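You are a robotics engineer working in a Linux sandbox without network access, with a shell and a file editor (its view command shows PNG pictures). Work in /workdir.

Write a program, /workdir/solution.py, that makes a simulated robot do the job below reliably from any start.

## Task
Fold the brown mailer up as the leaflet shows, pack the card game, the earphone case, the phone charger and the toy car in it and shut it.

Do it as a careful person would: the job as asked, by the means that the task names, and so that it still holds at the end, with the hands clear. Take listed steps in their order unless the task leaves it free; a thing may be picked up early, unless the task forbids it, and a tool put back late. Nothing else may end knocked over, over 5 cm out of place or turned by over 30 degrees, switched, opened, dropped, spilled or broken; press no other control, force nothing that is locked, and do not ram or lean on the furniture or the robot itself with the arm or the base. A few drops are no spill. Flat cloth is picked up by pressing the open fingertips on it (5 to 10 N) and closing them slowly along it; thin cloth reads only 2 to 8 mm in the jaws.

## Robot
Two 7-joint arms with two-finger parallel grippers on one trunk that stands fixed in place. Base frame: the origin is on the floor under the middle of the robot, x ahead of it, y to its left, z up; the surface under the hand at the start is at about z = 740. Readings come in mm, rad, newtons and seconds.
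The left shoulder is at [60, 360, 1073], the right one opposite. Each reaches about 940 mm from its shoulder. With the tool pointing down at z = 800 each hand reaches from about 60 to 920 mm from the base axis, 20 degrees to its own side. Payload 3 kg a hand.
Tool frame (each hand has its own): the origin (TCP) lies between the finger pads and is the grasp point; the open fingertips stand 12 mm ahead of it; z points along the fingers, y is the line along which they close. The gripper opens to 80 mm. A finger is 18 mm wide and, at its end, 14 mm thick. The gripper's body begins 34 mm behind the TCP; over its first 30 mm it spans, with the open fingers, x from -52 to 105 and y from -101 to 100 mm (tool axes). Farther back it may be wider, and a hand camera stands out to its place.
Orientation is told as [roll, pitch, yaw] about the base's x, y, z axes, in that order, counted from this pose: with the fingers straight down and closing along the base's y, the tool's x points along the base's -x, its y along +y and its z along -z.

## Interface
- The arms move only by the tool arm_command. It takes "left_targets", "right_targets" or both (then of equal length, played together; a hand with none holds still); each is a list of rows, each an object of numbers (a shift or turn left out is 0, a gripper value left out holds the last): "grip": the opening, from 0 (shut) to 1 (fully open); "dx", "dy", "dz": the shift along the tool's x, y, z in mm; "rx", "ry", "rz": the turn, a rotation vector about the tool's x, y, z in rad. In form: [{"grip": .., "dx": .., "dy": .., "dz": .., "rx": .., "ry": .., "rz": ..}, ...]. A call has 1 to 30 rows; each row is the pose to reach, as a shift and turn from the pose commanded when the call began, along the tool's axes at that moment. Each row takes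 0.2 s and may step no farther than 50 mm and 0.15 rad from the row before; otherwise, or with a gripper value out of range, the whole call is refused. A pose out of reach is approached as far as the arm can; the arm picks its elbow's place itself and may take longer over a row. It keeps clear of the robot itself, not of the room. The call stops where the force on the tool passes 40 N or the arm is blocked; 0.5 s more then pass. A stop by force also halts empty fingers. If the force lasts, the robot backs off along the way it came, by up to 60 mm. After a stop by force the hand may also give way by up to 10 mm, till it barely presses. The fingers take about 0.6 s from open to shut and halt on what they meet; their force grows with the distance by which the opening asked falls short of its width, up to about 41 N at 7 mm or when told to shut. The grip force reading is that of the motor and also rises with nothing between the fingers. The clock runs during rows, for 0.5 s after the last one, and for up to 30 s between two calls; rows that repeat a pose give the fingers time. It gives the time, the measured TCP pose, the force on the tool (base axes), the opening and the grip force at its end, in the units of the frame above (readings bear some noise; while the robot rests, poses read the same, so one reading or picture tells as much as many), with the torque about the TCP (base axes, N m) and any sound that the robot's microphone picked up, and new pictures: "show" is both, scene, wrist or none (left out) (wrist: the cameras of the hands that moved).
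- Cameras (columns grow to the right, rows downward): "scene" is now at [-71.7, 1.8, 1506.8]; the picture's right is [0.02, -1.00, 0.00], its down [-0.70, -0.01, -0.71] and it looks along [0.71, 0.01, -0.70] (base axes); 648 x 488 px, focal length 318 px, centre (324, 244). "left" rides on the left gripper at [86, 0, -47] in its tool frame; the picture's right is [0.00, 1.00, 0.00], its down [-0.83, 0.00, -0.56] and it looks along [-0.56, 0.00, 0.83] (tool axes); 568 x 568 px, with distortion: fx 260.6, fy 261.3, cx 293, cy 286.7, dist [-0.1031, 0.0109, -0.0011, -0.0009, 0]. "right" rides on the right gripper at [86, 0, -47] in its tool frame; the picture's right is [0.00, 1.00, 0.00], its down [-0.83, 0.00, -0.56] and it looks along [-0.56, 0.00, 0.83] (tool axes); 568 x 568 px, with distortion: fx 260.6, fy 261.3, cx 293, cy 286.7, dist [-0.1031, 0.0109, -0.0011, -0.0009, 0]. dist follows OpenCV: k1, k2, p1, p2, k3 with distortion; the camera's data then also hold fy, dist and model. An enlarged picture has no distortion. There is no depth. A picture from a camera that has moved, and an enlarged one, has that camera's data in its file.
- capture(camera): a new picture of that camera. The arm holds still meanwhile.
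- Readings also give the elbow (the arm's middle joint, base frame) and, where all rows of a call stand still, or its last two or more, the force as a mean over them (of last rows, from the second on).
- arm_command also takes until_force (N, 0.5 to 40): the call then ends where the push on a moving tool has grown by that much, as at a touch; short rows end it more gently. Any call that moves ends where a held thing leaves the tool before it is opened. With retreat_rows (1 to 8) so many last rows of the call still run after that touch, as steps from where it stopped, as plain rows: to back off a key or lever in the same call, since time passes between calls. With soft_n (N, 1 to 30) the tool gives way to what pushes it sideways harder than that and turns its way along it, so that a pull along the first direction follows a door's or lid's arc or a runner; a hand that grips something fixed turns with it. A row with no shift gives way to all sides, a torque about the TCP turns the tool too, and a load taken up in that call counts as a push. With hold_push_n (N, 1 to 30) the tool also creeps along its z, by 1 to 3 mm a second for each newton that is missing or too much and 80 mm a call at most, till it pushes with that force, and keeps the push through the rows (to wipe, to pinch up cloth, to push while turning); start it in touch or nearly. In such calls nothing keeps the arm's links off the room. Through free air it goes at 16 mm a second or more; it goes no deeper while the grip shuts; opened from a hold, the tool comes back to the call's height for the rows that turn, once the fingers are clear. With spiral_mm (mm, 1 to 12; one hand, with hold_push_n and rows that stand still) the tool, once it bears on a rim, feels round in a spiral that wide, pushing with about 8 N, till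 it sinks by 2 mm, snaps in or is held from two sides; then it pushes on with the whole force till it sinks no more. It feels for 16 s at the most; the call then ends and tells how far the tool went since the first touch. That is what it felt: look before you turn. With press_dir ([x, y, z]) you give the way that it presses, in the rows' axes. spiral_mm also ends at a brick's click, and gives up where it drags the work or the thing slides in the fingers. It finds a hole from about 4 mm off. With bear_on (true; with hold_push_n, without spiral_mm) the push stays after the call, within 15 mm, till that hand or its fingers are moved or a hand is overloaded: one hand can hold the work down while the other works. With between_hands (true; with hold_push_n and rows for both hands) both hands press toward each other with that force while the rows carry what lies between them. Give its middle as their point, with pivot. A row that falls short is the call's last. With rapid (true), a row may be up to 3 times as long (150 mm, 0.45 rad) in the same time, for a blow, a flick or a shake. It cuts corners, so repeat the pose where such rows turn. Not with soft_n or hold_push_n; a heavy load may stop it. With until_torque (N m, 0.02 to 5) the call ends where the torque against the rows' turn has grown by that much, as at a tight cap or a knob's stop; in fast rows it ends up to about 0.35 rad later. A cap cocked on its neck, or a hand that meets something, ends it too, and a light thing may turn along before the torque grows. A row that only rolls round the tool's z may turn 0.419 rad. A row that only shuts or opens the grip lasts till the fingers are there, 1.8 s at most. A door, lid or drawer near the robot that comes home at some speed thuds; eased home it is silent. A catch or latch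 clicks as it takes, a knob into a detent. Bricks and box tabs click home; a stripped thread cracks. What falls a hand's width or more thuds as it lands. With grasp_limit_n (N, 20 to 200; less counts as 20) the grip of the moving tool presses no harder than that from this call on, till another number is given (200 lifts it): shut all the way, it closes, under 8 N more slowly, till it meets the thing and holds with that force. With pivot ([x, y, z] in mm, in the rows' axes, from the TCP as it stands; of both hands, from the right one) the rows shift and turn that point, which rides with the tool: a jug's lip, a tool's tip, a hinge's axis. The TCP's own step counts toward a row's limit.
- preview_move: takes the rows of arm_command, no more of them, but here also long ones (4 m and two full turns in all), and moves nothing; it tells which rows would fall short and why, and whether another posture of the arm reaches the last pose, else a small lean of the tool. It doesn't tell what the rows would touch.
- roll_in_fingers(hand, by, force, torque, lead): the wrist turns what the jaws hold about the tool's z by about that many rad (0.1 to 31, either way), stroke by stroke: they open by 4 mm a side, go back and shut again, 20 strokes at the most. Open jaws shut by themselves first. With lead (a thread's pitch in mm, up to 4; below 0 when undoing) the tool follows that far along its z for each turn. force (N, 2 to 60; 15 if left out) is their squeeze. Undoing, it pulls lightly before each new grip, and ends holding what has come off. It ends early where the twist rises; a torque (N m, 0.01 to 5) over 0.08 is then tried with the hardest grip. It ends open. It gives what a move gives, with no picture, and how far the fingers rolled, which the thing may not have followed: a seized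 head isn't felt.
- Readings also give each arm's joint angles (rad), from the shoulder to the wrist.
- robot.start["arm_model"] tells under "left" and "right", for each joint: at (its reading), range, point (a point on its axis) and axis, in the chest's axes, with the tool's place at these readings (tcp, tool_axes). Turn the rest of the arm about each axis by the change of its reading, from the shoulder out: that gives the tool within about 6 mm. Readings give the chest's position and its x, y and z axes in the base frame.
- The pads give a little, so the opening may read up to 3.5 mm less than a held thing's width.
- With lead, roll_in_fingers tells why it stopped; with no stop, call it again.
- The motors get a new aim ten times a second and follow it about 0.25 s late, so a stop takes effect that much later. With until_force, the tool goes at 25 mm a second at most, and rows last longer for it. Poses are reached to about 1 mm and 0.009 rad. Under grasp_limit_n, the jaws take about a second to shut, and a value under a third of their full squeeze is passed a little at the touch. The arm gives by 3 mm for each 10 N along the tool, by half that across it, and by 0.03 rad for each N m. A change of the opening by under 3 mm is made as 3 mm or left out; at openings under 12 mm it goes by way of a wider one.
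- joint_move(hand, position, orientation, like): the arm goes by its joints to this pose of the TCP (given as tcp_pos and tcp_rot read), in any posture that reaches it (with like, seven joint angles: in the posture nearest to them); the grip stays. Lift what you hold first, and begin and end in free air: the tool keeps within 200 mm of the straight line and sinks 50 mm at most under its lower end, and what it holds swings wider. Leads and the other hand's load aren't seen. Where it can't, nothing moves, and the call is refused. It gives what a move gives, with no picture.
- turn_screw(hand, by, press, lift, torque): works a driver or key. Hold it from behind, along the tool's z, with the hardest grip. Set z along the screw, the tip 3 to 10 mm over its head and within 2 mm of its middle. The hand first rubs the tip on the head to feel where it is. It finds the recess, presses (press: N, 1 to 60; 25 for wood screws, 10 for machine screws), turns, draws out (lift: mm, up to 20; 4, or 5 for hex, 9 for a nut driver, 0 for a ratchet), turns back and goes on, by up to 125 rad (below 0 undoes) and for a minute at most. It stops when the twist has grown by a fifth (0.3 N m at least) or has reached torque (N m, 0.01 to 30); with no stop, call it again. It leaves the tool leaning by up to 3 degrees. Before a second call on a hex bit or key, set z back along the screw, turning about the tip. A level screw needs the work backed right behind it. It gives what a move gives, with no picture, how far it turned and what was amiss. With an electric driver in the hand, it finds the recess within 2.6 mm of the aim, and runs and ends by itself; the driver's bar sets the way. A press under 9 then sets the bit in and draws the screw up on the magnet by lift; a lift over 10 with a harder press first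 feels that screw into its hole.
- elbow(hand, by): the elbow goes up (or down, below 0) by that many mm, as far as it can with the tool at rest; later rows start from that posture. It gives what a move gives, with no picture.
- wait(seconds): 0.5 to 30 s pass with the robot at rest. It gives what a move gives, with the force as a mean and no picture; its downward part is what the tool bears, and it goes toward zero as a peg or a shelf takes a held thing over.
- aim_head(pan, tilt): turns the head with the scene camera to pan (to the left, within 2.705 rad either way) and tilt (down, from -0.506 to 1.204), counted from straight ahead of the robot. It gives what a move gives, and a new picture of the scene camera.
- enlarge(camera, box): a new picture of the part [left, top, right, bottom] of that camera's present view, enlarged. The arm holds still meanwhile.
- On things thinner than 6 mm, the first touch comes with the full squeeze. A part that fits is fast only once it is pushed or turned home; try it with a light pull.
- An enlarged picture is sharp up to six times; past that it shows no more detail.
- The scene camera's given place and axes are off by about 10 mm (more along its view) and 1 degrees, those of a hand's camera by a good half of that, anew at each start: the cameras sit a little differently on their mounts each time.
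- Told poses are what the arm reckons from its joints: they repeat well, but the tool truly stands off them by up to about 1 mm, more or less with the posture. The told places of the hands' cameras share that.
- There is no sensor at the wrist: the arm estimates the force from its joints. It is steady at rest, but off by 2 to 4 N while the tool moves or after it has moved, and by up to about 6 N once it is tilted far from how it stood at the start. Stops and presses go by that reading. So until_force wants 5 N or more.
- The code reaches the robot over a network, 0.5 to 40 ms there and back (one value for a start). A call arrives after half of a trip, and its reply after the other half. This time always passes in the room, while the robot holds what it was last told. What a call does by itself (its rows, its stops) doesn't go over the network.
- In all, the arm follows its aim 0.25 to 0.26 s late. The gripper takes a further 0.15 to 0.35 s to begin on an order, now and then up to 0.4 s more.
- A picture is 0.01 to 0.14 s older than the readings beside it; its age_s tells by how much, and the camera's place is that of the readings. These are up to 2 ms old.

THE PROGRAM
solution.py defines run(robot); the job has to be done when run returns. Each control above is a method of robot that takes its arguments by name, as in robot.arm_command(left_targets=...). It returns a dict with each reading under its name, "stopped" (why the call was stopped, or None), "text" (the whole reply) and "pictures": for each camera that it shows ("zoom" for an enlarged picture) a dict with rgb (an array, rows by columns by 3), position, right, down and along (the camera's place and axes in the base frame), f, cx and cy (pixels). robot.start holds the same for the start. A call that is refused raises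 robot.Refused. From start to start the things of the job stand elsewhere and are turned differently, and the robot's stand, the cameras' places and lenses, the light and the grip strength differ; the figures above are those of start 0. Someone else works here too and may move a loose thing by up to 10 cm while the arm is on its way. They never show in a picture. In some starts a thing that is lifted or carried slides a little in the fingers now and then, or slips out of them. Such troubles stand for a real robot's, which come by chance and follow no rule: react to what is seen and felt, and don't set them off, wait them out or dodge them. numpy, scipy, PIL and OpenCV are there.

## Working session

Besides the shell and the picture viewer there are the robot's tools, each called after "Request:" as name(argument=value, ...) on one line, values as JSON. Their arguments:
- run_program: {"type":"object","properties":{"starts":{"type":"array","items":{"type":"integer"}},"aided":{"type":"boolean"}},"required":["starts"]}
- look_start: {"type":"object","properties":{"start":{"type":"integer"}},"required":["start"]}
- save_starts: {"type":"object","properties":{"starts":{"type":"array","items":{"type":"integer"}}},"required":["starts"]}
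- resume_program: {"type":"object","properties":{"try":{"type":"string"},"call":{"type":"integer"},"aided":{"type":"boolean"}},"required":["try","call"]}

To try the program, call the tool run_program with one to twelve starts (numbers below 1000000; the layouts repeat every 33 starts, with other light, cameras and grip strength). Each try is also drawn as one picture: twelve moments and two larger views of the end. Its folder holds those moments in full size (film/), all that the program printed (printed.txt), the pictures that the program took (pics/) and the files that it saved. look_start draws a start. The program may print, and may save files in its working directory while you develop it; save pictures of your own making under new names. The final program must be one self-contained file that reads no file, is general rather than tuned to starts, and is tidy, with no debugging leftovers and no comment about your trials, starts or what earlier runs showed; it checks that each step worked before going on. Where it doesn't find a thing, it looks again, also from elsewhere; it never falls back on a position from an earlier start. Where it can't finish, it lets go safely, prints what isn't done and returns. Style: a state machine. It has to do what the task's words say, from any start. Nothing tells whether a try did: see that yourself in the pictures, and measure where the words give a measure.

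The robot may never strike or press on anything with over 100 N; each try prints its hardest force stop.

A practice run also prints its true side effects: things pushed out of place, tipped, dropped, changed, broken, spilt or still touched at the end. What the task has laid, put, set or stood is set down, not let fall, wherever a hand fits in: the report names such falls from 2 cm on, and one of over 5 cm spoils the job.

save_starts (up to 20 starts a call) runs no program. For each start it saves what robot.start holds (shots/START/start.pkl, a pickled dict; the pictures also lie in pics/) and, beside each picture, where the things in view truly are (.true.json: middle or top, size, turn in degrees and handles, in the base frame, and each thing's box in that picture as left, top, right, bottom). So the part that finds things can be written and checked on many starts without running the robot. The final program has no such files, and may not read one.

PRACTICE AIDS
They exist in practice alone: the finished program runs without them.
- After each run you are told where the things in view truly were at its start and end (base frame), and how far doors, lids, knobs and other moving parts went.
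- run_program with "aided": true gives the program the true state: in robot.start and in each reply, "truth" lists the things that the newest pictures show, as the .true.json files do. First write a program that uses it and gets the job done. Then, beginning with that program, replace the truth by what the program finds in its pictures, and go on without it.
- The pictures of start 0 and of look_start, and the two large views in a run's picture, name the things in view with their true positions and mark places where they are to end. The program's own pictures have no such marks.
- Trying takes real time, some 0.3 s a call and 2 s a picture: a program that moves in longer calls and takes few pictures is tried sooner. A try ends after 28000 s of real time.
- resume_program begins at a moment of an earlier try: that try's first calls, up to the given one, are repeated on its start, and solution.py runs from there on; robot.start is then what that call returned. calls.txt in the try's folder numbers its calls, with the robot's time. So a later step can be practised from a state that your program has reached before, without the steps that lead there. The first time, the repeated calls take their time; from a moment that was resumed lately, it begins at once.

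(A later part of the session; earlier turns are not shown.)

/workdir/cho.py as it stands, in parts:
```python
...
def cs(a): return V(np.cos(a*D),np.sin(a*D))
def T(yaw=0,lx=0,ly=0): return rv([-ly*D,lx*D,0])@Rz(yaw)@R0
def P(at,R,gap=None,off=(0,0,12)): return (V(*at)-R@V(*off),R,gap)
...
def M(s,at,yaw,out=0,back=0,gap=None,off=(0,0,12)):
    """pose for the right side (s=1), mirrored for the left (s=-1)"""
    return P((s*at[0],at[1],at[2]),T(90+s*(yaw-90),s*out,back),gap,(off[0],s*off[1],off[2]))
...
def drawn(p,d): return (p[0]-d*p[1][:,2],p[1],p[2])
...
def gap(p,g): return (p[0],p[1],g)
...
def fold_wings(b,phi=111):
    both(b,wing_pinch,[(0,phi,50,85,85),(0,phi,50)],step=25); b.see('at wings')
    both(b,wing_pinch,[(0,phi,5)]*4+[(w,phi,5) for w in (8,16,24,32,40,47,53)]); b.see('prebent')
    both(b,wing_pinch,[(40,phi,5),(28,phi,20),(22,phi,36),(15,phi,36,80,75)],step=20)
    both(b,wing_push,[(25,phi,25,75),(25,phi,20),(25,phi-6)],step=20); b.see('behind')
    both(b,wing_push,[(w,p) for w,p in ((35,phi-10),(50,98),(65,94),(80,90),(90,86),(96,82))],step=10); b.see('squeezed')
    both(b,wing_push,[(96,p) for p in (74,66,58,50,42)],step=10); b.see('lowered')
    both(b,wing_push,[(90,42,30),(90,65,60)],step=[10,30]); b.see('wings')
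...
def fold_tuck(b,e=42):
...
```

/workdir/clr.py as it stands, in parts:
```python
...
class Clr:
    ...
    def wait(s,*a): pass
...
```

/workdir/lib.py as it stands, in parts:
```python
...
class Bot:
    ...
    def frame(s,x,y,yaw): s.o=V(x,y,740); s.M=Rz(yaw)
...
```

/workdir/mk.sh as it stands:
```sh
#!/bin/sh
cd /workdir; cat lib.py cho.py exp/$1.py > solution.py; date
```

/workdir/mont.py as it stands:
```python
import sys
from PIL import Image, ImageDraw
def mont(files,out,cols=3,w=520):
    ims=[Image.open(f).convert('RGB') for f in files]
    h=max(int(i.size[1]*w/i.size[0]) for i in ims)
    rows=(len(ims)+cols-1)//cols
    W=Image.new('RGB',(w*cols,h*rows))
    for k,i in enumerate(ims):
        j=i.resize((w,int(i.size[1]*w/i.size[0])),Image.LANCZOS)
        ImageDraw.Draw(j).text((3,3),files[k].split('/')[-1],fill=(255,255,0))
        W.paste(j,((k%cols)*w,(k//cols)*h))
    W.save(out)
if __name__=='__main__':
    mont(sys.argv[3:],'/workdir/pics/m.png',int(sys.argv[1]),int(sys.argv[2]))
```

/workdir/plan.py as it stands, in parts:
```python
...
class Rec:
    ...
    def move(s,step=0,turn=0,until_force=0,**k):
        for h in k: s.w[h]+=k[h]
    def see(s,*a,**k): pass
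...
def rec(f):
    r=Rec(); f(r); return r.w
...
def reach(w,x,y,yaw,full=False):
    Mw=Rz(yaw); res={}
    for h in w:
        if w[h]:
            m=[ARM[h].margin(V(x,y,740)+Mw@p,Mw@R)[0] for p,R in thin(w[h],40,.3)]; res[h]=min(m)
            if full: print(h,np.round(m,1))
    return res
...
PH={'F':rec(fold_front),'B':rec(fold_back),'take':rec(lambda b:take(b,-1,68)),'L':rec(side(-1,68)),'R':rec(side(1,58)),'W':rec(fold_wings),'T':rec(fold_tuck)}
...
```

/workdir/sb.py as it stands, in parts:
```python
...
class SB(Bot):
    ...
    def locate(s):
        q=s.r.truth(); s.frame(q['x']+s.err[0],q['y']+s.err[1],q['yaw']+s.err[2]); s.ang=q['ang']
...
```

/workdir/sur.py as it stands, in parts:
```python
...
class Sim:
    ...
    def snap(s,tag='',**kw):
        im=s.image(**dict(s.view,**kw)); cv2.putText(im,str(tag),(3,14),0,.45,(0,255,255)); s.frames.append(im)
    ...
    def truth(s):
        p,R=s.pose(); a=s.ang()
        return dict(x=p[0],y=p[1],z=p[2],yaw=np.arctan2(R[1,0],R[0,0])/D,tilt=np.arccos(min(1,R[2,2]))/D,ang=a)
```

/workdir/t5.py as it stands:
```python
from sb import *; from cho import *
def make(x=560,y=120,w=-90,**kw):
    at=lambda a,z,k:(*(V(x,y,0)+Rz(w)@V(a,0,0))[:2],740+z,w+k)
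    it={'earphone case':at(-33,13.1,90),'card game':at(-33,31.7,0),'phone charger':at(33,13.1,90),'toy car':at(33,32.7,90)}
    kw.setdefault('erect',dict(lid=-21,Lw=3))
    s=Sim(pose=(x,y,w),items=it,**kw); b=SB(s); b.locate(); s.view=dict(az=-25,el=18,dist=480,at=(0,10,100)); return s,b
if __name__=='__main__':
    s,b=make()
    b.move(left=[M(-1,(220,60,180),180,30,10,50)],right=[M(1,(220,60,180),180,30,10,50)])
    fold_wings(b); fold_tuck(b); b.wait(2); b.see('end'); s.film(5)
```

View /workdir/pics/m.png

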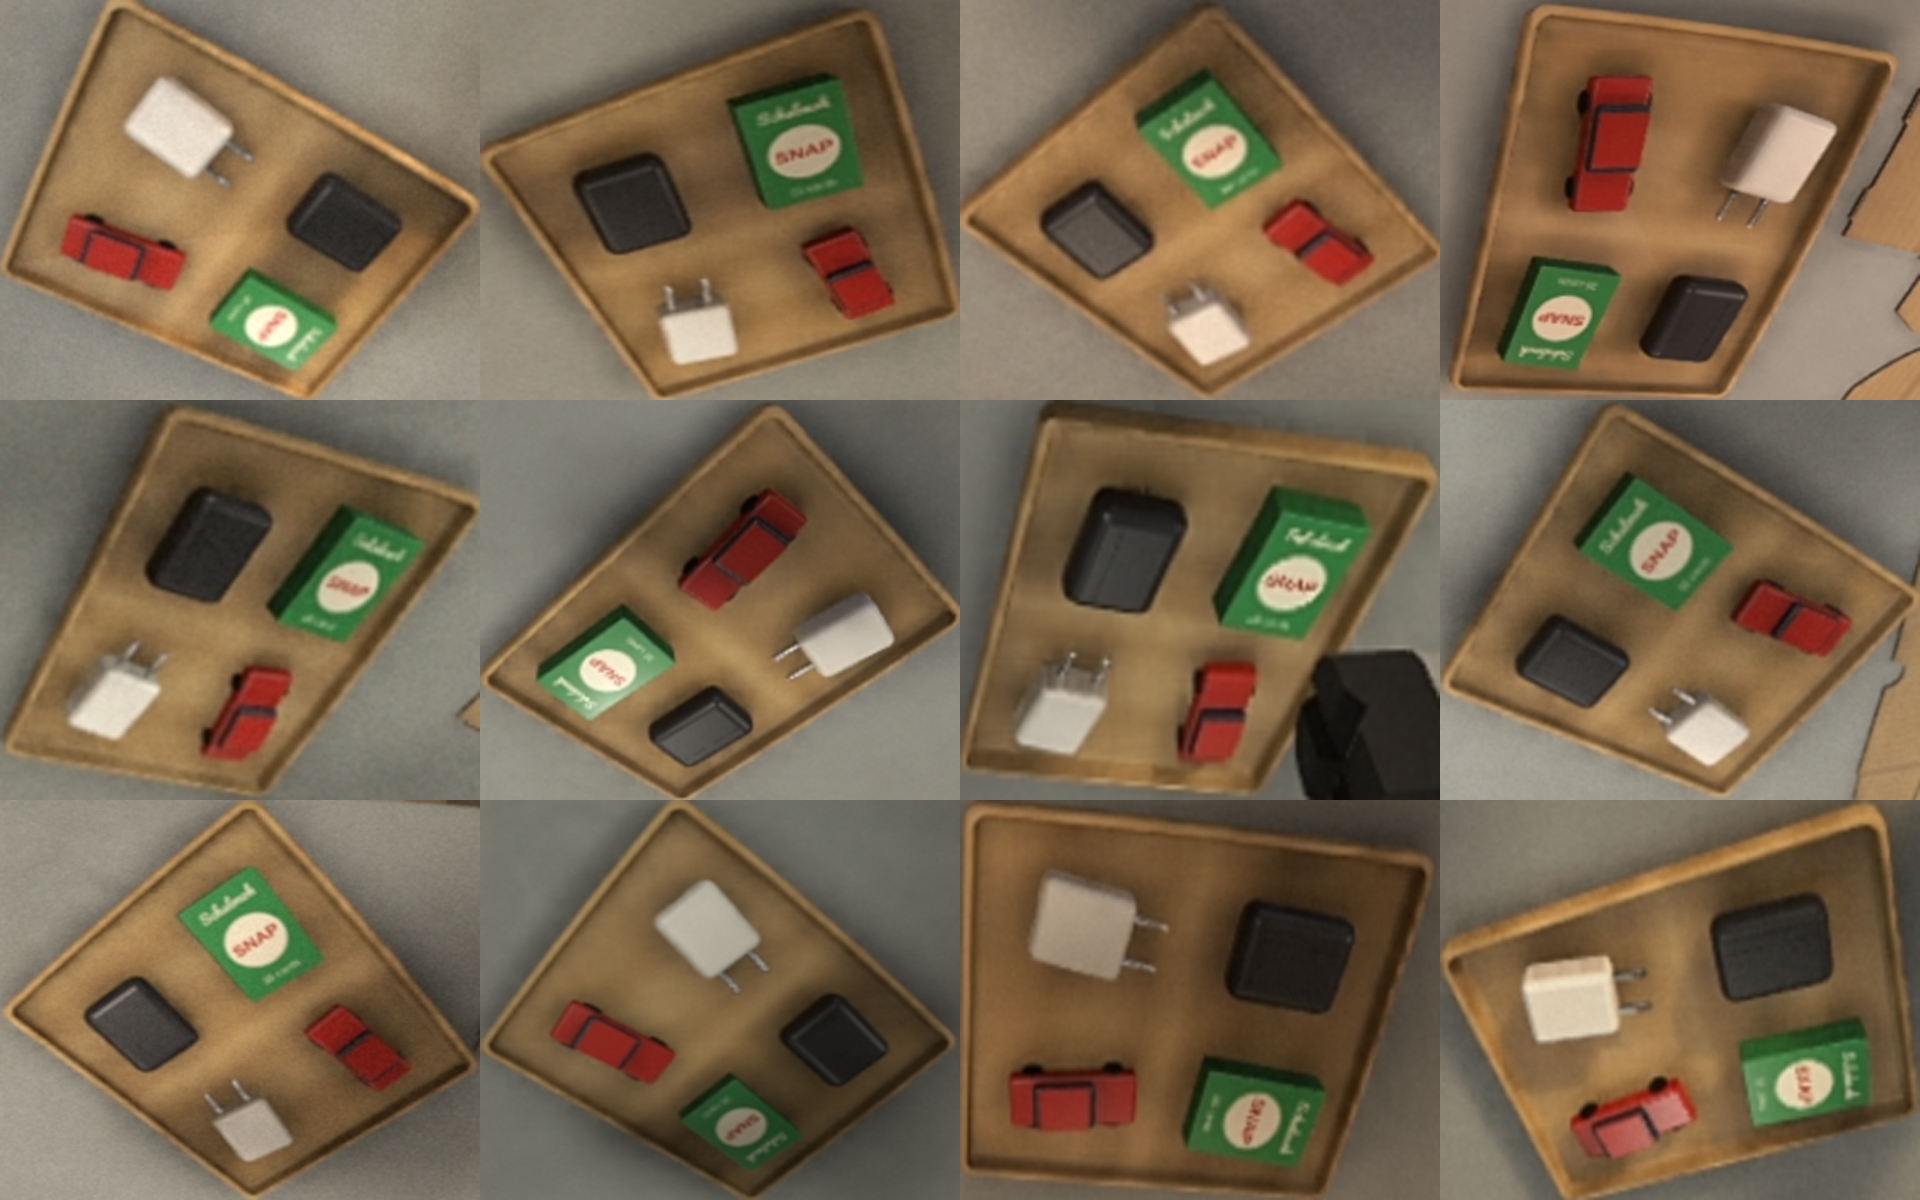

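```bash
cd /workdir && tail -3 runs/033_start3/calls.txt; head -3 runs/033_start3/calls.txt; cat >> cho.py <<'EOF'
def ready(s,g=80): return M(s,(150,-20,190),180,5,0,g)
PACK=(('card game',45,17,10,-34,3),('earphone case',44,20,12,33,3),('toy car',30,19,15,-34,20),('phone charger',36,20,15,33,23))
def pack_item(b,at,yaw,width,height,depth,x,floor):
    """at, yaw: the item's place and long axis in the mailer frame"""
    R=T((yaw%180),0,0); z=5+height-depth; over=P((*at,110),R,width+26); via=lambda g:P((max(at[0]*.6,120),-25,115),T(90),g)
    b.move(right=[over]); b.snap('right')
    b.move(right=[P((*at,z+22),R),P((*at,z),R)],step=[30,8])
    b.move(right=[P((*at,z),R,0)],grasp_limit_n=25); b.see('gripped')
    lean=-6*np.sign(x) if floor<10 else 0
    put=lambda d,g=None:P((x,2,floor+height/2+d),T(90,lean,0),g,(0,0,12-depth+height/2))
    b.move(right=[P((*at,z+15),R),gap(over,None),via(None),put(85)],step=[8,30,35,35]); b.snap('right')
    b.move(right=[put(14)],step=25)
    b.move(right=[put(-1)],step=5,until_force=7); b.see('put')
    here=b.here('right',width+8)
    b.move(right=[here,here,drawn(here,25),put(90),via(80)],step=[10,10,12,30,40]); b.see('packed')
EOF
cat > exp/e23.py <<'EOF'
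def _snap(s,*hs):
    for h in hs:
        r=s.r.capture(camera=h); s.truth(r,tag='cam '+h)
Bot.snap=_snap
def items(b):
    for n in ('card game','earphone case','toy car','phone charger'):
        t=b.things.get(n)
        if t: print('   ',n,(b.M.T@(np.array(t['centre'])-b.o)).round(1),t['yaw'],t['tilt'])
def main(b,robot):
    b.frame(562,119,-90); b.joints=1
    b.move(left=[ready(-1)],right=[ready(1)]); b.snap('left','right'); b.locate()
    b.move(left=[M(-1,(240,-20,190),180,5,0,80)])
    for name,width,height,depth,x,floor in PACK:
        b.truth(robot.capture(camera='scene')); t=b.things.get(name)
        if t is None: b.snap('right'); t=b.things[name]
        w=t['yaw']+(90 if name=='card game' else 0); c=np.array(t['centre'],float)
        if name=='phone charger': c[:2]-=9*cs(w)
        pack_item(b,(b.M.T@(c-b.o))[:2],w-np.arctan2(b.M[1,0],b.M[0,0])/D,width,height,depth,x,floor); items(b)
    b.move(left=[ready(-1)],right=[ready(1)],grasp_limit_n=200); b.snap('left','right'); items(b); b.locate()
    b.move(left=[M(-1,(200,50,180),180,25,10,50)],right=[M(1,(200,50,180),180,25,10,50)])
    fold_wings(b,90-b.ang.get('lid',-21)); b.snap('left','right'); b.locate()
    fold_tuck(b)
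    b.move(left=[ready(-1)],right=[ready(1)]); b.snap('left','right'); b.wait(3); b.see('end')
EOF
cat > t6.py <<'EOF'
from plan import *
def f(b): b.move(left=[ready(-1)],right=[ready(1)])
for n,w in (('ready',rec(f)),('W',PH['W']),('T',PH['T'])): print(n); reach(w,562,119,-90,True)
EOF
python t6.py; python t5.py | tail -8; ./mk.sh e23
```

```text
115 187.7 s arm_command
116 190.7 s arm_command
117 190.7 s enlarge
1 2.9 s arm_command
2 3.9 s arm_command
3 7.6 s arm_command
ready
left [1.3]
right [1.4]
W
left [1.1 1.1 1.3 1.3 1.3 1.2 0.8 1.2]
right [1.  0.9 1.1 1.2 1.2 1.1 0.9 1. ]
T
left [1.1 0.6 0.7 1.  1. ]
right [1.2 1.1 1.  1.2 1.  1.  1.2 1.2 1.2 1.1 1.1 1. ]
prebent  t30 d(-0 1 2) yaw-90 tilt0 lid=54 tuck=113 Lw=88 Rw=88 | pk 4 7
off      t35 d(-0 1 1) yaw-90 tilt0 lid=52 tuck=56 Lw=88 Rw=88 | pk 3 5
wrapped  t39 d(-0 1 1) yaw-90 tilt0 lid=52 tuck=116 Lw=88 Rw=88 | pk 2 8
entered  t41 d(-0 1 1) yaw-90 tilt0 lid=68 tuck=111 Lw=88 Rw=88 | pk 3 10
let go   t45 d(-0 2 1) yaw-90 tilt0 lid=68 tuck=103 Lw=88 Rw=88 | pk 2 4
pressed  t48 d(-0 2 1) yaw-90 tilt0 lid=91 tuck=89 Lw=88 Rw=88 | pk 0 5
shut     t49 d(-0 2 1) yaw-90 tilt0 lid=91 tuck=89 Lw=88 Rw=88 | pk 0 4
end      t51 d(-0 2 1) yaw-90 tilt0 lid=91 tuck=89 Lw=88 Rw=88 | pk 0 0
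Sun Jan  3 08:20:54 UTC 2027
```

```bash
cd /workdir
cat > t7.py <<'EOF'
from t5 import *
for seed in range(int(sys.argv[1]),int(sys.argv[2])):
    r=np.random.default_rng(seed); lid=r.uniform(-30,-10)
    kw=dict(mu=r.uniform(.3,.7),muf=r.uniform(.7,1.3),mup=r.uniform(.6,1.2),k=.175*r.uniform(.7,1.4),erect=dict(lid=lid,Lw=r.uniform(-3,6),Rw=r.uniform(-3,6)))
    s,b=make(**kw); b.quiet=True; b.err=r.uniform(-1,1,3)*[2.5,2.5,1.2]; b.locate()
    b.move(left=[M(-1,(220,60,180),180,30,10,50)],right=[M(1,(220,60,180),180,30,10,50)])
    fold_wings(b,90-lid+r.uniform(-3,3)); w=b.log['wings']; b.locate(); fold_tuck(b); b.wait(2); b.see('end'); a=b.ang; e=b.log['wrapped']['ang']
    print(seed,'mu %.2f muf %.2f k %.2f'%(kw['mu'],kw['muf'],kw['k']),b.err,'wings: lid %.0f %.0f %.0f d(%.0f %.0f %.0f)'%(w['ang']['lid'],w['ang']['Lw'],w['ang']['Rw'],w['x']-560,w['y']-120,w['yaw']+90),'wrap %.0f %.0f'%(e['lid'],e['tuck']),'end',*['%.0f'%a[k] for k in ('lid','tuck','Lw','Rw')],'stops',b.stops,'pk %.0f %.0f'%tuple(s.peak.values()),flush=True)
EOF
(python t7.py 0 20 > /tmp/t7a.txt 2>&1 &) ; (python t7.py 20 40 > /tmp/t7b.txt 2>&1 &)
```

```text
(no output)
```

Request:
resume_program(try="033_start3", call=116, aided=true)

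```text
start 3: the program ran to its end; ended at 275 s after 68 calls; force stops 0; side effects: parcel right dust is still touched; parcel left dust is still touched; picture: runs/034_start3/film.png
truly, at the start (base frame, mm): brown mailer middle [608.0, 56.0, 741.0], turned 3.0 degrees; card game middle [704.0, -373.0, 753.0], turned -151.0 degrees; brown mailer inside top [608.0, 60.0, 743.0], turned 3.0 degrees; earphone case middle [769.0, -326.0, 755.0], turned -60.0 degrees; phone charger middle [717.0, -245.0, 755.0], turned -66.0 degrees; toy car middle [646.0, -288.0, 754.0], turned -50.0 degrees; brown mailer back wall middle [603.0, 142.0, 741.0], turned to -0.0 degrees (shut 90.0, open 0.0); brown mailer lid middle [598.0, 225.0, 741.0], turned to -0.0 degrees (shut 90.0, open 0.0); brown mailer left back ear middle [488.0, 133.0, 741.0], turned to 0.0 degrees (shut 90.0, open 0.0); brown mailer right back ear middle [718.0, 147.0, 741.0], turned to 0.0 degrees (shut 90.0, open 0.0); brown mailer left outer wall middle [486.0, 49.0, 741.0], turned to -0.0 degrees (shut 90.0, open 0.0); brown mailer right outer wall middle [730.0, 64.0, 741.0], turned to -0.0 degrees (shut 90.0, open 0.0); brown mailer front wall middle [613.0, -29.0, 741.0], turned to 0.0 degrees (shut 90.0, open 0.0); brown mailer left lid wing middle [495.0, 220.0, 741.0], turned to 0.0 degrees (shut 90.0, open 0.0); brown mailer right lid wing middle [701.0, 233.0, 741.0], turned to 0.0 degrees (shut 90.0, open 0.0); brown mailer left wall top middle [453.0, 47.0, 741.0], turned to -0.0 degrees (shut 90.0, open 0.0)
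truly, at the end (base frame, mm): brown mailer middle [562.0, 118.0, 742.0], turned -89.0 degrees; card game middle [560.0, 152.0, 752.0], turned -89.0 degrees; brown mailer inside top [566.0, 118.0, 743.0], turned -89.0 degrees; earphone case middle [565.0, 84.0, 753.0], turned 1.0 degrees; phone charger middle [573.0, 84.0, 773.0], turned 1.0 degrees; toy car middle [560.0, 150.0, 770.0], turned 2.0 degrees; brown mailer left lid wing middle [628.0, 222.0, 855.0], turned to 13.8 degrees (shut 90.0, open 0.0); brown mailer right lid wing middle [631.0, 17.0, 855.0], turned to 19.5 degrees (shut 90.0, open 0.0); brown mailer right wall top middle [565.0, 27.0, 800.0], turned to 81.9 degrees (shut 90.0, open 0.0); brown mailer left wall top middle [560.0, 208.0, 800.0], turned to 81.4 degrees (shut 90.0, open 0.0); brown mailer lid middle [635.0, 119.0, 852.0], turned to -17.7 degrees (shut 90.0, open 0.0); brown mailer left back ear middle [592.0, 208.0, 769.0], turned to 89.5 degrees (shut 90.0, open 0.0); brown mailer right back ear middle [596.0, 28.0, 769.0], turned to 89.5 degrees (shut 90.0, open 0.0); brown mailer tuck flap middle [659.0, 120.0, 929.0], turned to -0.4 degrees (shut 90.0, open 0.0); brown mailer left outer wall middle [560.0, 211.0, 771.0], turned to 89.6 degrees (shut 90.0, open 0.0); brown mailer right outer wall middle [565.0, 24.0, 771.0], turned to 89.6 degrees (shut 90.0, open 0.0)
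truly, parts that move: brown mailer back wall turns from 90 (shut) to 0 (open) degrees: -0 at the start, -0 to 91.3 on the way, 90.7 at the end; brown mailer lid turns from 90 (shut) to 0 (open) degrees: -0 at the start, -21.1 to -0 on the way, -17.7 at the end; brown mailer left back ear turns from 90 (shut) to 0 (open) degrees: 0 at the start, 0 to 90 on the way, 89.5 at the end; brown mailer right back ear turns from 90 (shut) to 0 (open) degrees: 0 at the start, -26.9 to 172 on the way, 89.5 at the end; brown mailer left outer wall turns from 90 (shut) to 0 (open) degrees: -0 at the start, -0 to 90.4 on the way, 89.6 at the end; brown mailer right outer wall turns from 90 (shut) to 0 (open) degrees: -0 at the start, -0 to 90.4 on the way, 89.6 at the end; brown mailer front wall turns from 90 (shut) to 0 (open) degrees: 0 at the start, 0 to 90.7 on the way, 89.8 at the end; brown mailer left lid wing turns from 90 (shut) to 0 (open) degrees: 0 at the start, 0 to 13.8 on the way, 13.8 at the end
. -0.  1.] g80 r[349. 161.  10.] F[ 1. -1.  1.] g36
     l q[ 0.4  0.  -0.5  2.4  0.1  0.7 -1.7] el[ 144.  361. 1389.] r q[ 0.5  0.9 -0.4  1.6  0.5  0.7  1.1] el[ 327. -236. 1214.]
  TRUTH  ([563.0, 119.0, 741.0], -90.0, 0) Lo=90 Lt=81 Li=98 F=90 lid=-20 tuck=-0 RBe=90 Lw=4 Rw=-0
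  TRUTH cam right ([563.0, 119.0, 741.0], -90.0, 0) Ro=90 Rt=82 Ri=97 F=90 B=91 lid=-20 tuck=-0 RFe=90 RBe=90 Rw=-0
   TXT ['stopped in row 3 (right hand): touch; ']
put t=262 l[-240.  -20.  189.] F[ 0. -0.  1.] g80 r[33.  2. 28.] F[ 0. -1.  1.] g36
     l q[ 0.4  0.  -0.5  2.4  0.1  0.7 -1.7] el[ 144.  361. 1389.] r q[ 0.9  0.8 -0.2  1.7  0.2  0.7  0.6] el[ 251. -151. 1236.]
  TRUTH  ([563.0, 119.0, 741.0], -90.0, 0) Li=98 Ro=90 Rt=82 Ri=97 F=90 B=91 lid=-20 RFe=90 RBe=90 Rw=-0
packed t=265 l[-240.  -20.  189.] F[-2. -0.  0.] g80 r[210. -25. 116.] F[-0. -1.  0.] g79
     l q[ 0.4  0.  -0.5  2.4  0.1  0.7 -1.7] el[ 144.  361. 1389.] r q[ 0.8  0.3 -0.2  2.2  0.1  0.6  0.4] el[ 202. -252. 1346.]
  TRUTH  ([563.0, 119.0, 741.0], -90.0, 0) Lo=90 Lt=81 Ro=90 Rt=82 Ri=97 LFe=90 RFe=90 RBe=90 Lw=4 Rw=-0
    card game [-35.   0.  11.] -90.0 0
    earphone case [33.  3. 13.] 0.0 0
    toy car [-33.   0.  29.] 0.0 0
    phone charger [33. 11. 33.] 0.0 0
  TRUTH cam left ([563.0, 119.0, 741.0], -90.0, 0) Lo=90 Lt=81 Li=98 Ro=90 Rt=82 Ri=97 LFe=90 RFe=90 Lw=4 Rw=-0
  TRUTH cam right ([563.0, 119.0, 741.0], -90.0, 0) Lo=90 Lt=81 Li=98 Ro=90 Rt=82 Ri=97 LFe=90 RFe=90 Lw=4 Rw=-0
    card game [-35.   0.  11.] -90.0 0
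    earphone case [33.  3. 13.] 0.0 0
    toy car [-33.   0.  29.] 0.0 0
    phone charger [33. 11. 33.] 0.0 0
  TRUTH locate ([563.0, 119.0, 741.0], -90.0, 0) Lo=90 Lt=81 Li=98 Ro=90 Rt=82 Ri=97 LFe=90 RFe=90 Lw=4 Rw=-0
at wings t=271 l[-112.   80.  124.] F[-1.  0.  1.] g50 r[113.  82. 125.] F[ 1. -1. -0.] g49
     l q[ 0.3  0.6 -0.3  1.8  0.7  1.2 -1.8] el[ 297.  301. 1289.] r q[ 0.4  0.7  0.1  1.5  0.5  1.1 -1.4] el[ 315. -257. 1250.]
  TRUTH  ([563.0, 119.0, 741.0], -90.0, 0) Lo=90 Lt=81 Li=98 Rt=82 lid=-20 tuck=-0 LBe=90 RBe=90 Lw=4 Rw=-0
   TXT ['stopped in row 11 (right hand): the held thing left the tool; the commanded pose is now the measured one']
STOP t=275 l[-111.   67.  128.] F[-2.  2.  0.] g6 r[110.  70. 130.] F[ 2. -0.  1.] g5
     l q[ 0.5  0.5 -0.4  2.   0.7  1.  -1.4] el[ 263.  292. 1319.] r q[ 0.5  0.6  0.   1.7  0.6  0.8 -1. ] el[ 283. -246. 1282.]
  TRUTH  ([562.0, 118.0, 742.0], -89.0, 0) Lo=90 Lt=81 Ro=90 Rt=82 lid=-18 tuck=-0 LBe=90 RBe=90 Lw=14 Rw=20
halted
```

```bash
cd /workdir; cat runs/034_start3/printed.txt | grep -v " l q" | cut -c1-220; cat runs/034_start3/calls.txt | tail -70 | tr '\n' ';'; ls runs/034_start3/pics | grep png | tr '\n' ' '; cat /tmp/t7a.txt /tmp/t7b.txt
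```

```text
  TRUTH cam left ([562.0, 119.0, 741.0], -90.0, 0) Lo=90 Lt=81 Li=98 Ro=90 Rt=82 Ri=97 LFe=90 RFe=90 LBe=90 RBe=90 Lw=4 Rw=-0
  TRUTH cam right ([562.0, 119.0, 741.0], -90.0, 0) Lo=90 Lt=81 Li=98 Ro=90 Rt=82 Ri=97 LFe=90 RFe=90 LBe=90 RBe=90 Lw=4 Rw=-0
  TRUTH locate ([562.0, 119.0, 741.0], -90.0, 0) Lo=90 Lt=81 Li=98 Ro=90 Rt=82 Ri=97 LFe=90 RFe=90 Lw=4 Rw=-0
  TRUTH  ([562.0, 119.0, 741.0], -90.0, 0) Lt=81 Ro=90 Rt=82 Ri=97 lid=-20 tuck=-0 RFe=90 RBe=90 Lw=4 Rw=-0
  TRUTH cam right ([562.0, 119.0, 741.0], -90.0, 0) Lo=90 Lt=81 Li=98 Rt=82 F=90 B=91 lid=-20 tuck=-0 Lw=4
gripped t=202 l[-240.  -21.  189.] F[-0.  0.  1.] g80 r[493. 142.  16.] F[1. 0. 9.] g44
  TRUTH  ([562.0, 119.0, 741.0], -90.0, 0) Lo=90 Lt=81 Li=98 Rt=82 F=90 B=91 lid=-20 tuck=-0 Lw=4
  TRUTH cam right ([562.0, 119.0, 741.0], -90.0, 0) Lo=90 Lt=81 Li=98 Rt=82 F=90 B=91 lid=-20 tuck=-0 LFe=90 Lw=4
   TXT ['stopped in row 3 (right hand): touch; ']
put t=210 l[-240.  -20.  189.] F[-1.  0.  1.] g80 r[-34.   1.  20.] F[-0. -0. -1.] g44
  TRUTH  ([563.0, 119.0, 741.0], -90.0, 0) Lo=90 Lt=81 Li=98 Ro=90 Rt=82 Ri=97 F=90 B=91 lid=-20 LFe=90
packed t=214 l[-240.  -20.  189.] F[-0. -0.  0.] g80 r[295. -25. 116.] F[-1. -1.  0.] g80
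  TRUTH  ([563.0, 119.0, 741.0], -90.0, 0) Lo=90 Lt=81 Li=98 Ro=90 Rt=82 Ri=97 LFe=90 RFe=90 Lw=4 Rw=-0
    card game [-35.   0.  11.] -90.0 0
    earphone case [443. 211.  15.] -59.0 0
    toy car [405.  90.  14.] -49.0 0
    phone charger [361. 160.  15.] -65.0 0
  TRUTH  ([563.0, 119.0, 741.0], -90.0, 0) Lo=90 Lt=81 Li=98 Ro=90 Rt=82 Ri=97 LFe=90 RFe=90 RBe=90 Lw=4 Rw=-0
  TRUTH cam right ([563.0, 119.0, 741.0], -90.0, 0) Lo=90 Lt=81 Li=98 Ro=90 Rt=82 Ri=97 RFe=90 RBe=90 Lw=4 Rw=-0
  TRUTH cam right ([563.0, 119.0, 741.0], -90.0, 0) Lo=90 Lt=81 Li=98 F=90 B=91 lid=-20 tuck=-0 Lw=4
gripped t=220 l[-240.  -20.  189.] F[-0.  0.  0.] g80 r[442. 211.  13.] F[-0. -2.  1.] g43
  TRUTH  ([563.0, 119.0, 741.0], -90.0, 0) Lo=90 Lt=81 Li=98 F=90 B=91 lid=-20 tuck=-0 Lw=4
  TRUTH cam right ([563.0, 119.0, 741.0], -90.0, 0) Ro=90 Rt=82 Ri=97 F=90 B=91 lid=-20 tuck=-0 RFe=90 RBe=90 Rw=-0
   TXT ['stopped in row 3 (right hand): touch; ']
put t=228 l[-240.  -20.  189.] F[0. 2. 1.] g80 r[32.  3. 13.] F[ 1. -1.  0.] g43
  TRUTH  ([563.0, 119.0, 741.0], -90.0, 0) Lo=90 Li=98 Ro=90 Rt=82 Ri=97 F=90 B=91 lid=-20 RFe=90 RBe=90
packed t=232 l[-240.  -20.  189.] F[-1.  1.  0.] g80 r[267. -25. 115.] F[-0. -2. -0.] g80
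  TRUTH  ([563.0, 119.0, 741.0], -90.0, 0) Lo=90 Lt=81 Li=98 Ro=90 Rt=82 Ri=97 RFe=90 RBe=90 Lw=4 Rw=-0
    card game [-35.   0.  11.] -90.0 0
    earphone case [33.  3. 13.] 0.0 0
    toy car [405.  90.  14.] -49.0 0
    phone charger [361. 160.  15.] -65.0 0
  TRUTH  ([563.0, 119.0, 741.0], -90.0, 0) Lo=90 Lt=81 Li=98 Ro=90 Rt=82 Ri=97 RFe=90 RBe=90 Lw=4 Rw=-0
  TRUTH cam right ([563.0, 119.0, 741.0], -90.0, 0) Lo=90 Lt=81 Li=98 F=90 B=91 lid=-20 tuck=-0 Lw=4 Rw=-0
gripped t=238 l[-240.  -21.  189.] F[1. 0. 0.] g80 r[406.  92.  16.] F[ 2. -3. 12.] g27
  TRUTH  ([563.0, 119.0, 741.0], -90.0, 0) Lo=90 Lt=81 Li=98 F=90 B=91 lid=-20 tuck=-0 Lw=4 Rw=-0
  TRUTH cam right ([563.0, 119.0, 741.0], -90.0, 0) Lo=90 Lt=81 Li=98 Rt=82 F=90 B=91 lid=-20 tuck=-0 LFe=90 Lw=4
   TXT ['stopped in row 3 (right hand): touch; ']
put t=244 l[-240.  -20.  189.] F[0. 0. 2.] g80 r[-33.   1.  31.] F[ 2. -1.  1.] g27
  TRUTH  ([563.0, 119.0, 741.0], -90.0, 0) Lo=90 Lt=81 Li=98 Rt=82 Ri=97 F=90 B=91 lid=-20 LFe=90 Lw=4
packed t=248 l[-240.  -20.  189.] F[-0.  2.  1.] g80 r[243. -26. 115.] F[ 0. -1. -1.] g80
  TRUTH  ([563.0, 119.0, 741.0], -90.0, 0) Lo=90 Lt=81 Ro=90 Rt=82 Ri=97 LFe=90 RFe=90 RBe=90 Lw=4 Rw=-0
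    card game [-35.   0.  11.] -90.0 0
    earphone case [33.  3. 13.] 0.0 0
    toy car [-33.   0.  29.] 0.0 0
    phone charger [358. 164.  15.] -65.0 0
  TRUTH  ([563.0, 119.0, 741.0], -90.0, 0) Lo=90 Lt=81 Ro=90 Rt=82 Ri=97 LFe=90 RFe=90 RBe=90 Lw=4 Rw=-0
  TRUTH cam right ([563.0, 119.0, 741.0], -90.0, 0) Lo=90 Lt=81 Li=98 F=90 B=91 lid=-20 tuck=-0 Lw=4 Rw=-0
gripped t=254 l[-240.  -20.  189.] F[-0. -0.  1.] g80 r[349. 161.  10.] F[ 1. -1.  1.] g36
  TRUTH  ([563.0, 119.0, 741.0], -90.0, 0) Lo=90 Lt=81 Li=98 F=90 lid=-20 tuck=-0 RBe=90 Lw=4 Rw=-0
  TRUTH cam right ([563.0, 119.0, 741.0], -90.0, 0) Ro=90 Rt=82 Ri=97 F=90 B=91 lid=-20 tuck=-0 RFe=90 RBe=90 Rw=-0
   TXT ['stopped in row 3 (right hand): touch; ']
put t=262 l[-240.  -20.  189.] F[ 0. -0.  1.] g80 r[33.  2. 28.] F[ 0. -1.  1.] g36
  TRUTH  ([563.0, 119.0, 741.0], -90.0, 0) Li=98 Ro=90 Rt=82 Ri=97 F=90 B=91 lid=-20 RFe=90 RBe=90 Rw=-0
packed t=265 l[-240.  -20.  189.] F[-2. -0.  0.] g80 r[210. -25. 116.] F[-0. -1.  0.] g79
  TRUTH  ([563.0, 119.0, 741.0], -90.0, 0) Lo=90 Lt=81 Ro=90 Rt=82 Ri=97 LFe=90 RFe=90 RBe=90 Lw=4 Rw=-0
    card game [-35.   0.  11.] -90.0 0
    earphone case [33.  3. 13.] 0.0 0
    toy car [-33.   0.  29.] 0.0 0
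    phone charger [33. 11. 33.] 0.0 0
  TRUTH cam left ([563.0, 119.0, 741.0], -90.0, 0) Lo=90 Lt=81 Li=98 Ro=90 Rt=82 Ri=97 LFe=90 RFe=90 Lw=4 Rw=-0
  TRUTH cam right ([563.0, 119.0, 741.0], -90.0, 0) Lo=90 Lt=81 Li=98 Ro=90 Rt=82 Ri=97 LFe=90 RFe=90 Lw=4 Rw=-0
    card game [-35.   0.  11.] -90.0 0
    earphone case [33.  3. 13.] 0.0 0
    toy car [-33.   0.  29.] 0.0 0
    phone charger [33. 11. 33.] 0.0 0
  TRUTH locate ([563.0, 119.0, 741.0], -90.0, 0) Lo=90 Lt=81 Li=98 Ro=90 Rt=82 Ri=97 LFe=90 RFe=90 Lw=4 Rw=-0
at wings t=271 l[-112.   80.  124.] F[-1.  0.  1.] g50 r[113.  82. 125.] F[ 1. -1. -0.] g49
  TRUTH  ([563.0, 119.0, 741.0], -90.0, 0) Lo=90 Lt=81 Li=98 Rt=82 lid=-20 tuck=-0 LBe=90 RBe=90 Lw=4 Rw=-0
   TXT ['stopped in row 11 (right hand): the held thing left the tool; the commanded pose is now the measured one']
STOP t=275 l[-111.   67.  128.] F[-2.  2.  0.] g6 r[110.  70. 130.] F[ 2. -0.  1.] g5
  TRUTH  ([562.0, 118.0, 742.0], -89.0, 0) Lo=90 Lt=81 Ro=90 Rt=82 lid=-18 tuck=-0 LBe=90 RBe=90 Lw=14 Rw=20
halted
115 187.7 s arm_command;116 190.7 s arm_command;117 192.3 s arm_command;118 192.3 s capture;119 192.4 s capture;120 192.4 s capture;121 192.4 s enlarge;122 193.6 s arm_command;123 193.6 s capture;124 198.3 s arm_command;125 198.4 s capture;126 200.1 s arm_command;127 202.2 s arm_command;128 202.3 s enlarge;129 207.6 s arm_command;130 207.7 s capture;131 208.8 s arm_command;132 209.9 s arm_command;133 209.9 s enlarge;134 214.1 s arm_command;135 214.1 s enlarge;136 214.1 s capture;137 214.2 s capture;138 216.4 s arm_command;139 216.5 s capture;140 218.2 s arm_command;141 220.3 s arm_command;142 220.4 s enlarge;143 225.1 s arm_command;144 225.1 s capture;145 226.3 s arm_command;146 227.8 s arm_command;147 227.8 s enlarge;148 231.8 s arm_command;149 231.8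 s enlarge;150 231.8 s capture;151 233.8 s arm_command;152 233.8 s capture;153 235.6 s arm_command;154 237.5 s arm_command;155 237.5 s enlarge;156 242.1 s arm_command;157 242.1 s capture;158 243.2 s arm_command;159 244.4 s arm_command;160 244.4 s enlarge;161 248.0 s arm_command;162 248.0 s enlarge;163 248.1 s capture;164 250.5 s arm_command;165 250.5 s capture;166 252.3 s arm_command;167 254.2 s arm_command;168 254.2 s enlarge;169 258.8 s arm_command;170 258.8 s capture;171 260.1 s arm_command;172 261.6 s arm_command;173 261.6 s enlarge;174 265.0 s arm_command;175 265.0 s enlarge;176 268.1 s arm_command;177 268.2 s capture;178 268.2 s capture;179 268.2 s enlarge;180 269.6 s arm_command;181 271.3 s arm_command;182 271.4 s enlarge;183 274.6 s arm_command;184 274.6 s enlarge;148_left.png 149_right.png 150_scene.png 151_zoom.png 153_scene.png 155_right.png 158_zoom.png 161_right.png 164_zoom.png 166_zoom.png 167_scene.png 168_right.png 170_right.png 173_zoom.png 175_right.png 179_zoom.png 181_zoom.png 182_scene.png 184_right.png 187_zoom.png 189_right.png 193_zoom.png 195_zoom.png 196_scene.png 198_right.png 201_zoom.png 203_right.png 207_zoom.png 209_zoom.png 211_left.png 212_right.png 213_zoom.png 216_zoom.png 218_zoom.png 0 mu 0.41 muf 0.72 k 0.22 [1.1 0.2 1. ] wings: lid 75 -18 -19 d(-47 -2 1) wrap 72 -0 end 49 0 -4 -4 stops 1 pk 41 38
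1 mu 0.68 muf 0.79 k 0.16 [-0.5  0.2 -1.1] wings: lid 89 -30 -30 d(-8 1 -1) wrap 52 120 end 89 90 -33 -33 stops 1 pk 41 40
2 mu 0.42 muf 1.19 k 0.20 [-2.2 -1.1  0.4] wings: lid 78 -21 -22 d(-48 -2 0) wrap 73 0 end 49 -0 -4 -4 stops 1 pk 42 42
3 mu 0.39 muf 1.18 k 0.13 [-1.7  1.2 -0.9] wings: lid 45 88 88 d(4 1 -2) wrap 49 116 end 91 88 88 88 stops 0 pk 8 10
4 mu 0.50 muf 1.29 k 0.20 [-1.6  1.9  0.1] wings: lid 47 88 88 d(-4 2 -1) wrap 50 115 end 91 89 88 88 stops 0 pk 10 16
5 mu 0.62 muf 1.01 k 0.13 [-2.3 -2.3  1.2] wings: lid 47 88 88 d(-3 -2 3) wrap 50 117 end 91 89 88 88 stops 0 pk 11 9
6 mu 0.44 muf 0.92 k 0.24 [-0.9  0.9 -0.9] wings: lid 74 -18 -18 d(-49 1 -1) wrap 70 2 end 44 1 -4 -4 stops 1 pk 42 40
7 mu 0.66 muf 1.17 k 0.16 [ 1.6  1.5 -0.1] wings: lid 48 88 88 d(-1 0 -1) wrap 52 117 end 91 89 88 88 stops 0 pk 7 13
   OFF right 3.9 0.137
   OFF right 4.7 0.111
8 mu 0.69 muf 0.89 k 0.23 [-0.6 -2.  -0.1] wings: lid 36 23 24 d(-8 -0 0) wrap -21 78 end 3 70 19 18 stops 2 pk 41 41
9 mu 0.41 muf 1.06 k 0.21 [ 2.1 -2.4 -0.2] wings: lid 78 -21 -22 d(-44 -3 -0) wrap 73 1 end 49 0 -4 -4 stops 1 pk 43 42
10 mu 0.38 muf 1.20 k 0.19 [ 1.7 -0.4  1.1] wings: lid 79 -23 -24 d(-42 -3 1) wrap 73 0 end 45 0 -4 -4 stops 1 pk 40 35
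11 mu 0.50 muf 1.06 k 0.14 [-1.9  2.2  0.3] wings: lid 44 88 88 d(-3 4 -2) wrap 48 116 end 91 89 88 88 stops 0 pk 9 13
   OFF left 10.7 0.163
   OFF left 23.8 0.166
12 mu 0.68 muf 0.81 k 0.17 [-1.9  2.   0.9] wings: lid 89 -31 -31 d(-8 1 2) wrap 72 21 end 51 13 -12 -12 stops 1 pk 42 40
13 mu 0.64 muf 1.19 k 0.13 [-2.5  2.1  1.2] wings: lid 43 88 88 d(-2 2 -2) wrap 49 116 end 91 89 88 88 stops 0 pk 5 10
14 mu 0.44 muf 1.12 k 0.20 [ 1.1 -0.2  0.2] wings: lid 78 -21 -22 d(-45 -2 -0) wrap 70 -0 end 45 1 -4 -4 stops 1 pk 42 39
15 mu 0.63 muf 0.91 k 0.19 [-0.8 -0.2  1.1] wings: lid 88 -31 -31 d(-21 -1 2) wrap 72 1 end 52 0 -12 -5 stops 1 pk 41 39
16 mu 0.47 muf 0.76 k 0.20 [ 1.8 -2.3  0.7] wings: lid 76 -19 -20 d(-47 -5 0) wrap 70 2 end 46 1 -4 -4 stops 1 pk 42 39
17 mu 0.36 muf 1.03 k 0.15 [ 0.6  1.2 -1.2] wings: lid 80 -24 -25 d(-44 1 -1) wrap 70 -0 end 46 0 -4 -4 stops 1 pk 41 39
18 mu 0.59 muf 0.87 k 0.24 [ 0.4 -0.1 -0.9] wings: lid 78 -21 -22 d(-44 0 -1) wrap 69 1 end 47 1 -4 -4 stops 1 pk 40 40
19 mu 0.67 muf 0.86 k 0.16 [ 0.2 -0.9  1. ] wings: lid 87 -30 -29 d(-8 -0 1) wrap 60 116 end 90 90 -32 -33 stops 1 pk 39 40
20 mu 0.48 muf 0.77 k 0.17 [ 2.4  1.  -0.1] wings: lid 78 -21 -22 d(-46 0 -0) wrap 69 2 end 47 1 -4 -4 stops 1 pk 42 40
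21 mu 0.54 muf 1.13 k 0.20 [-1.9  2.3  0.4] wings: lid 43 88 88 d(-4 3 -2) wrap 50 115 end 91 89 88 88 stops 0 pk 9 16
22 mu 0.38 muf 0.75 k 0.18 [ 1.7 -2.2  0.1] wings: lid 74 -18 -19 d(-49 -4 0) wrap 73 -1 end 50 -0 -4 -4 stops 1 pk 42 41
23 mu 0.56 muf 0.78 k 0.20 [-1.4  1.1 -0.1] wings: lid 74 -17 -17 d(-52 2 -0) wrap 70 1 end 50 1 -4 -4 stops 1 pk 40 40
24 mu 0.46 muf 1.04 k 0.19 [-2.1  1.2  0.8] wings: lid 78 -22 -23 d(-48 -2 0) wrap 70 -0 end 45 1 -4 -4 stops 1 pk 41 36
25 mu 0.30 muf 0.83 k 0.12 [ 1.4 -1.9 -0.7] wings: lid 82 -26 -26 d(-43 -2 -1) wrap 71 -0 end 47 0 -5 -4 stops 1 pk 42 40
26 mu 0.39 muf 0.74 k 0.22 [-1.7  0.3 -0.8] wings: lid 70 -15 -15 d(-54 -0 -1) wrap 69 7 end 45 1 -4 -4 stops 1 pk 41 40
27 mu 0.43 muf 0.77 k 0.24 [-1.5 -1.   1.1] wings: lid 74 -17 -17 d(-50 -3 1) wrap 70 1 end 44 1 -4 -4 stops 1 pk 41 40
28 mu 0.65 muf 1.16 k 0.13 [2.3 0.2 0.7] wings: lid 46 88 88 d(-0 0 0) wrap 51 118 end 91 89 88 88 stops 0 pk 8 9
29 mu 0.50 muf 1.01 k 0.14 [-0.6 -2.4 -0.6] wings: lid 56 88 88 d(4 -3 2) wrap 74 11 end 89 4 88 88 stops 0 pk 14 14
30 mu 0.47 muf 0.76 k 0.22 [-2.  -0.5  0.2] wings: lid 69 -13 -13 d(-53 -1 0) wrap 70 2 end 45 1 -4 -4 stops 1 pk 42 42
31 mu 0.33 muf 1.10 k 0.21 [-1.6  2.4 -0.5] wings: lid 79 -23 -24 d(-46 1 -1) wrap 73 1 end 45 1 -4 -4 stops 1 pk 41 37
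32 mu 0.53 muf 0.93 k 0.21 [ 0.9  1.7 -0.1] wings: lid 75 -19 -19 d(-48 1 -0) wrap 70 0 end 45 1 -4 -4 stops 1 pk 42 40
33 mu 0.53 muf 1.24 k 0.19 [ 0.2 -1.5  0. ] wings: lid 45 88 88 d(-1 -2 2) wrap 51 115 end 91 89 88 88 stops 0 pk 16 12
34 mu 0.65 muf 0.85 k 0.18 [2.  0.1 1.1] wings: lid 87 -29 -29 d(-8 -1 1) wrap 65 85 end 90 -85 -33 -33 stops 5 pk 41 42
35 mu 0.48 muf 1.26 k 0.13 [2.  1.6 1. ] wings: lid 52 88 88 d(7 2 -1) wrap 53 117 end 91 88 88 88 stops 0 pk 9 14
36 mu 0.46 muf 1.24 k 0.21 [ 1.9 -1.3 -0.9] wings: lid 77 -20 -22 d(-45 -1 -1) wrap 70 -1 end 45 1 -4 -4 stops 1 pk 40 39
37 mu 0.56 muf 0.74 k 0.16 [-2.2 -1.6 -0.9] wings: lid 87 -29 -29 d(-38 0 -1) wrap 72 2 end 52 0 -12 -12 stops 1 pk 38 40
38 mu 0.40 muf 1.13 k 0.24 [-0.  -0.3 -0. ] wings: lid 77 -20 -21 d(-46 -1 -0) wrap 70 -0 end 45 1 -4 -4 stops 1 pk 41 39
39 mu 0.52 muf 0.78 k 0.19 [-1.4  2.2  0.4] wings: lid 77 -20 -21 d(-51 -0 -0) wrap 70 2 end 48 1 -4 -4 stops 1 pk 40 36
```

View /workdir/runs/034_start3/film.png

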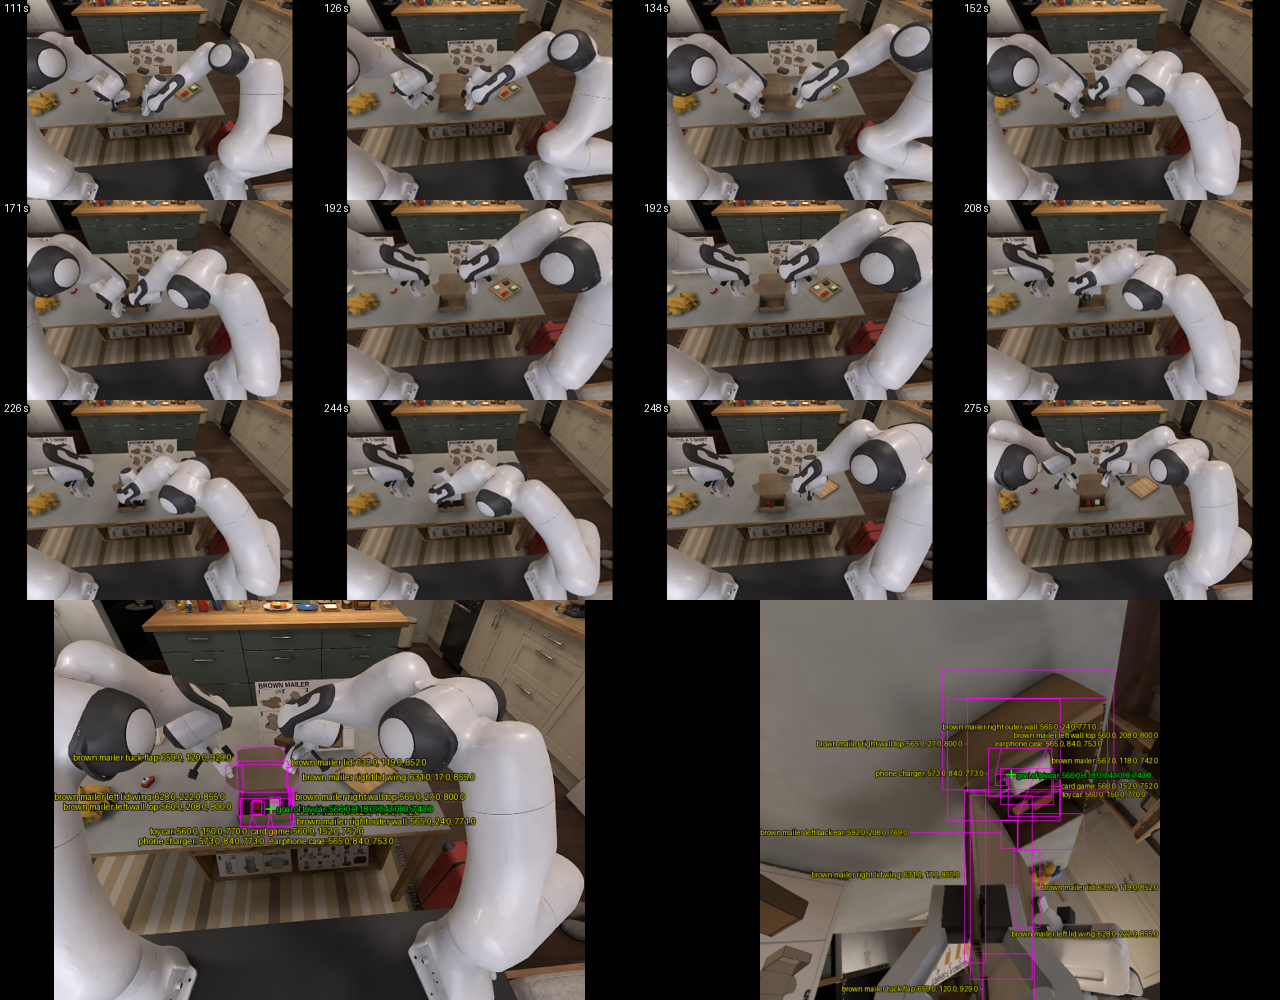

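```bash
cd /workdir && P=runs/034_start3/pics; python mont.py 3 640 $P/148_left.png $P/149_right.png $P/155_right.png $P/161_right.png $P/184_right.png $P/211_left.png
```

```text
(no output)
```

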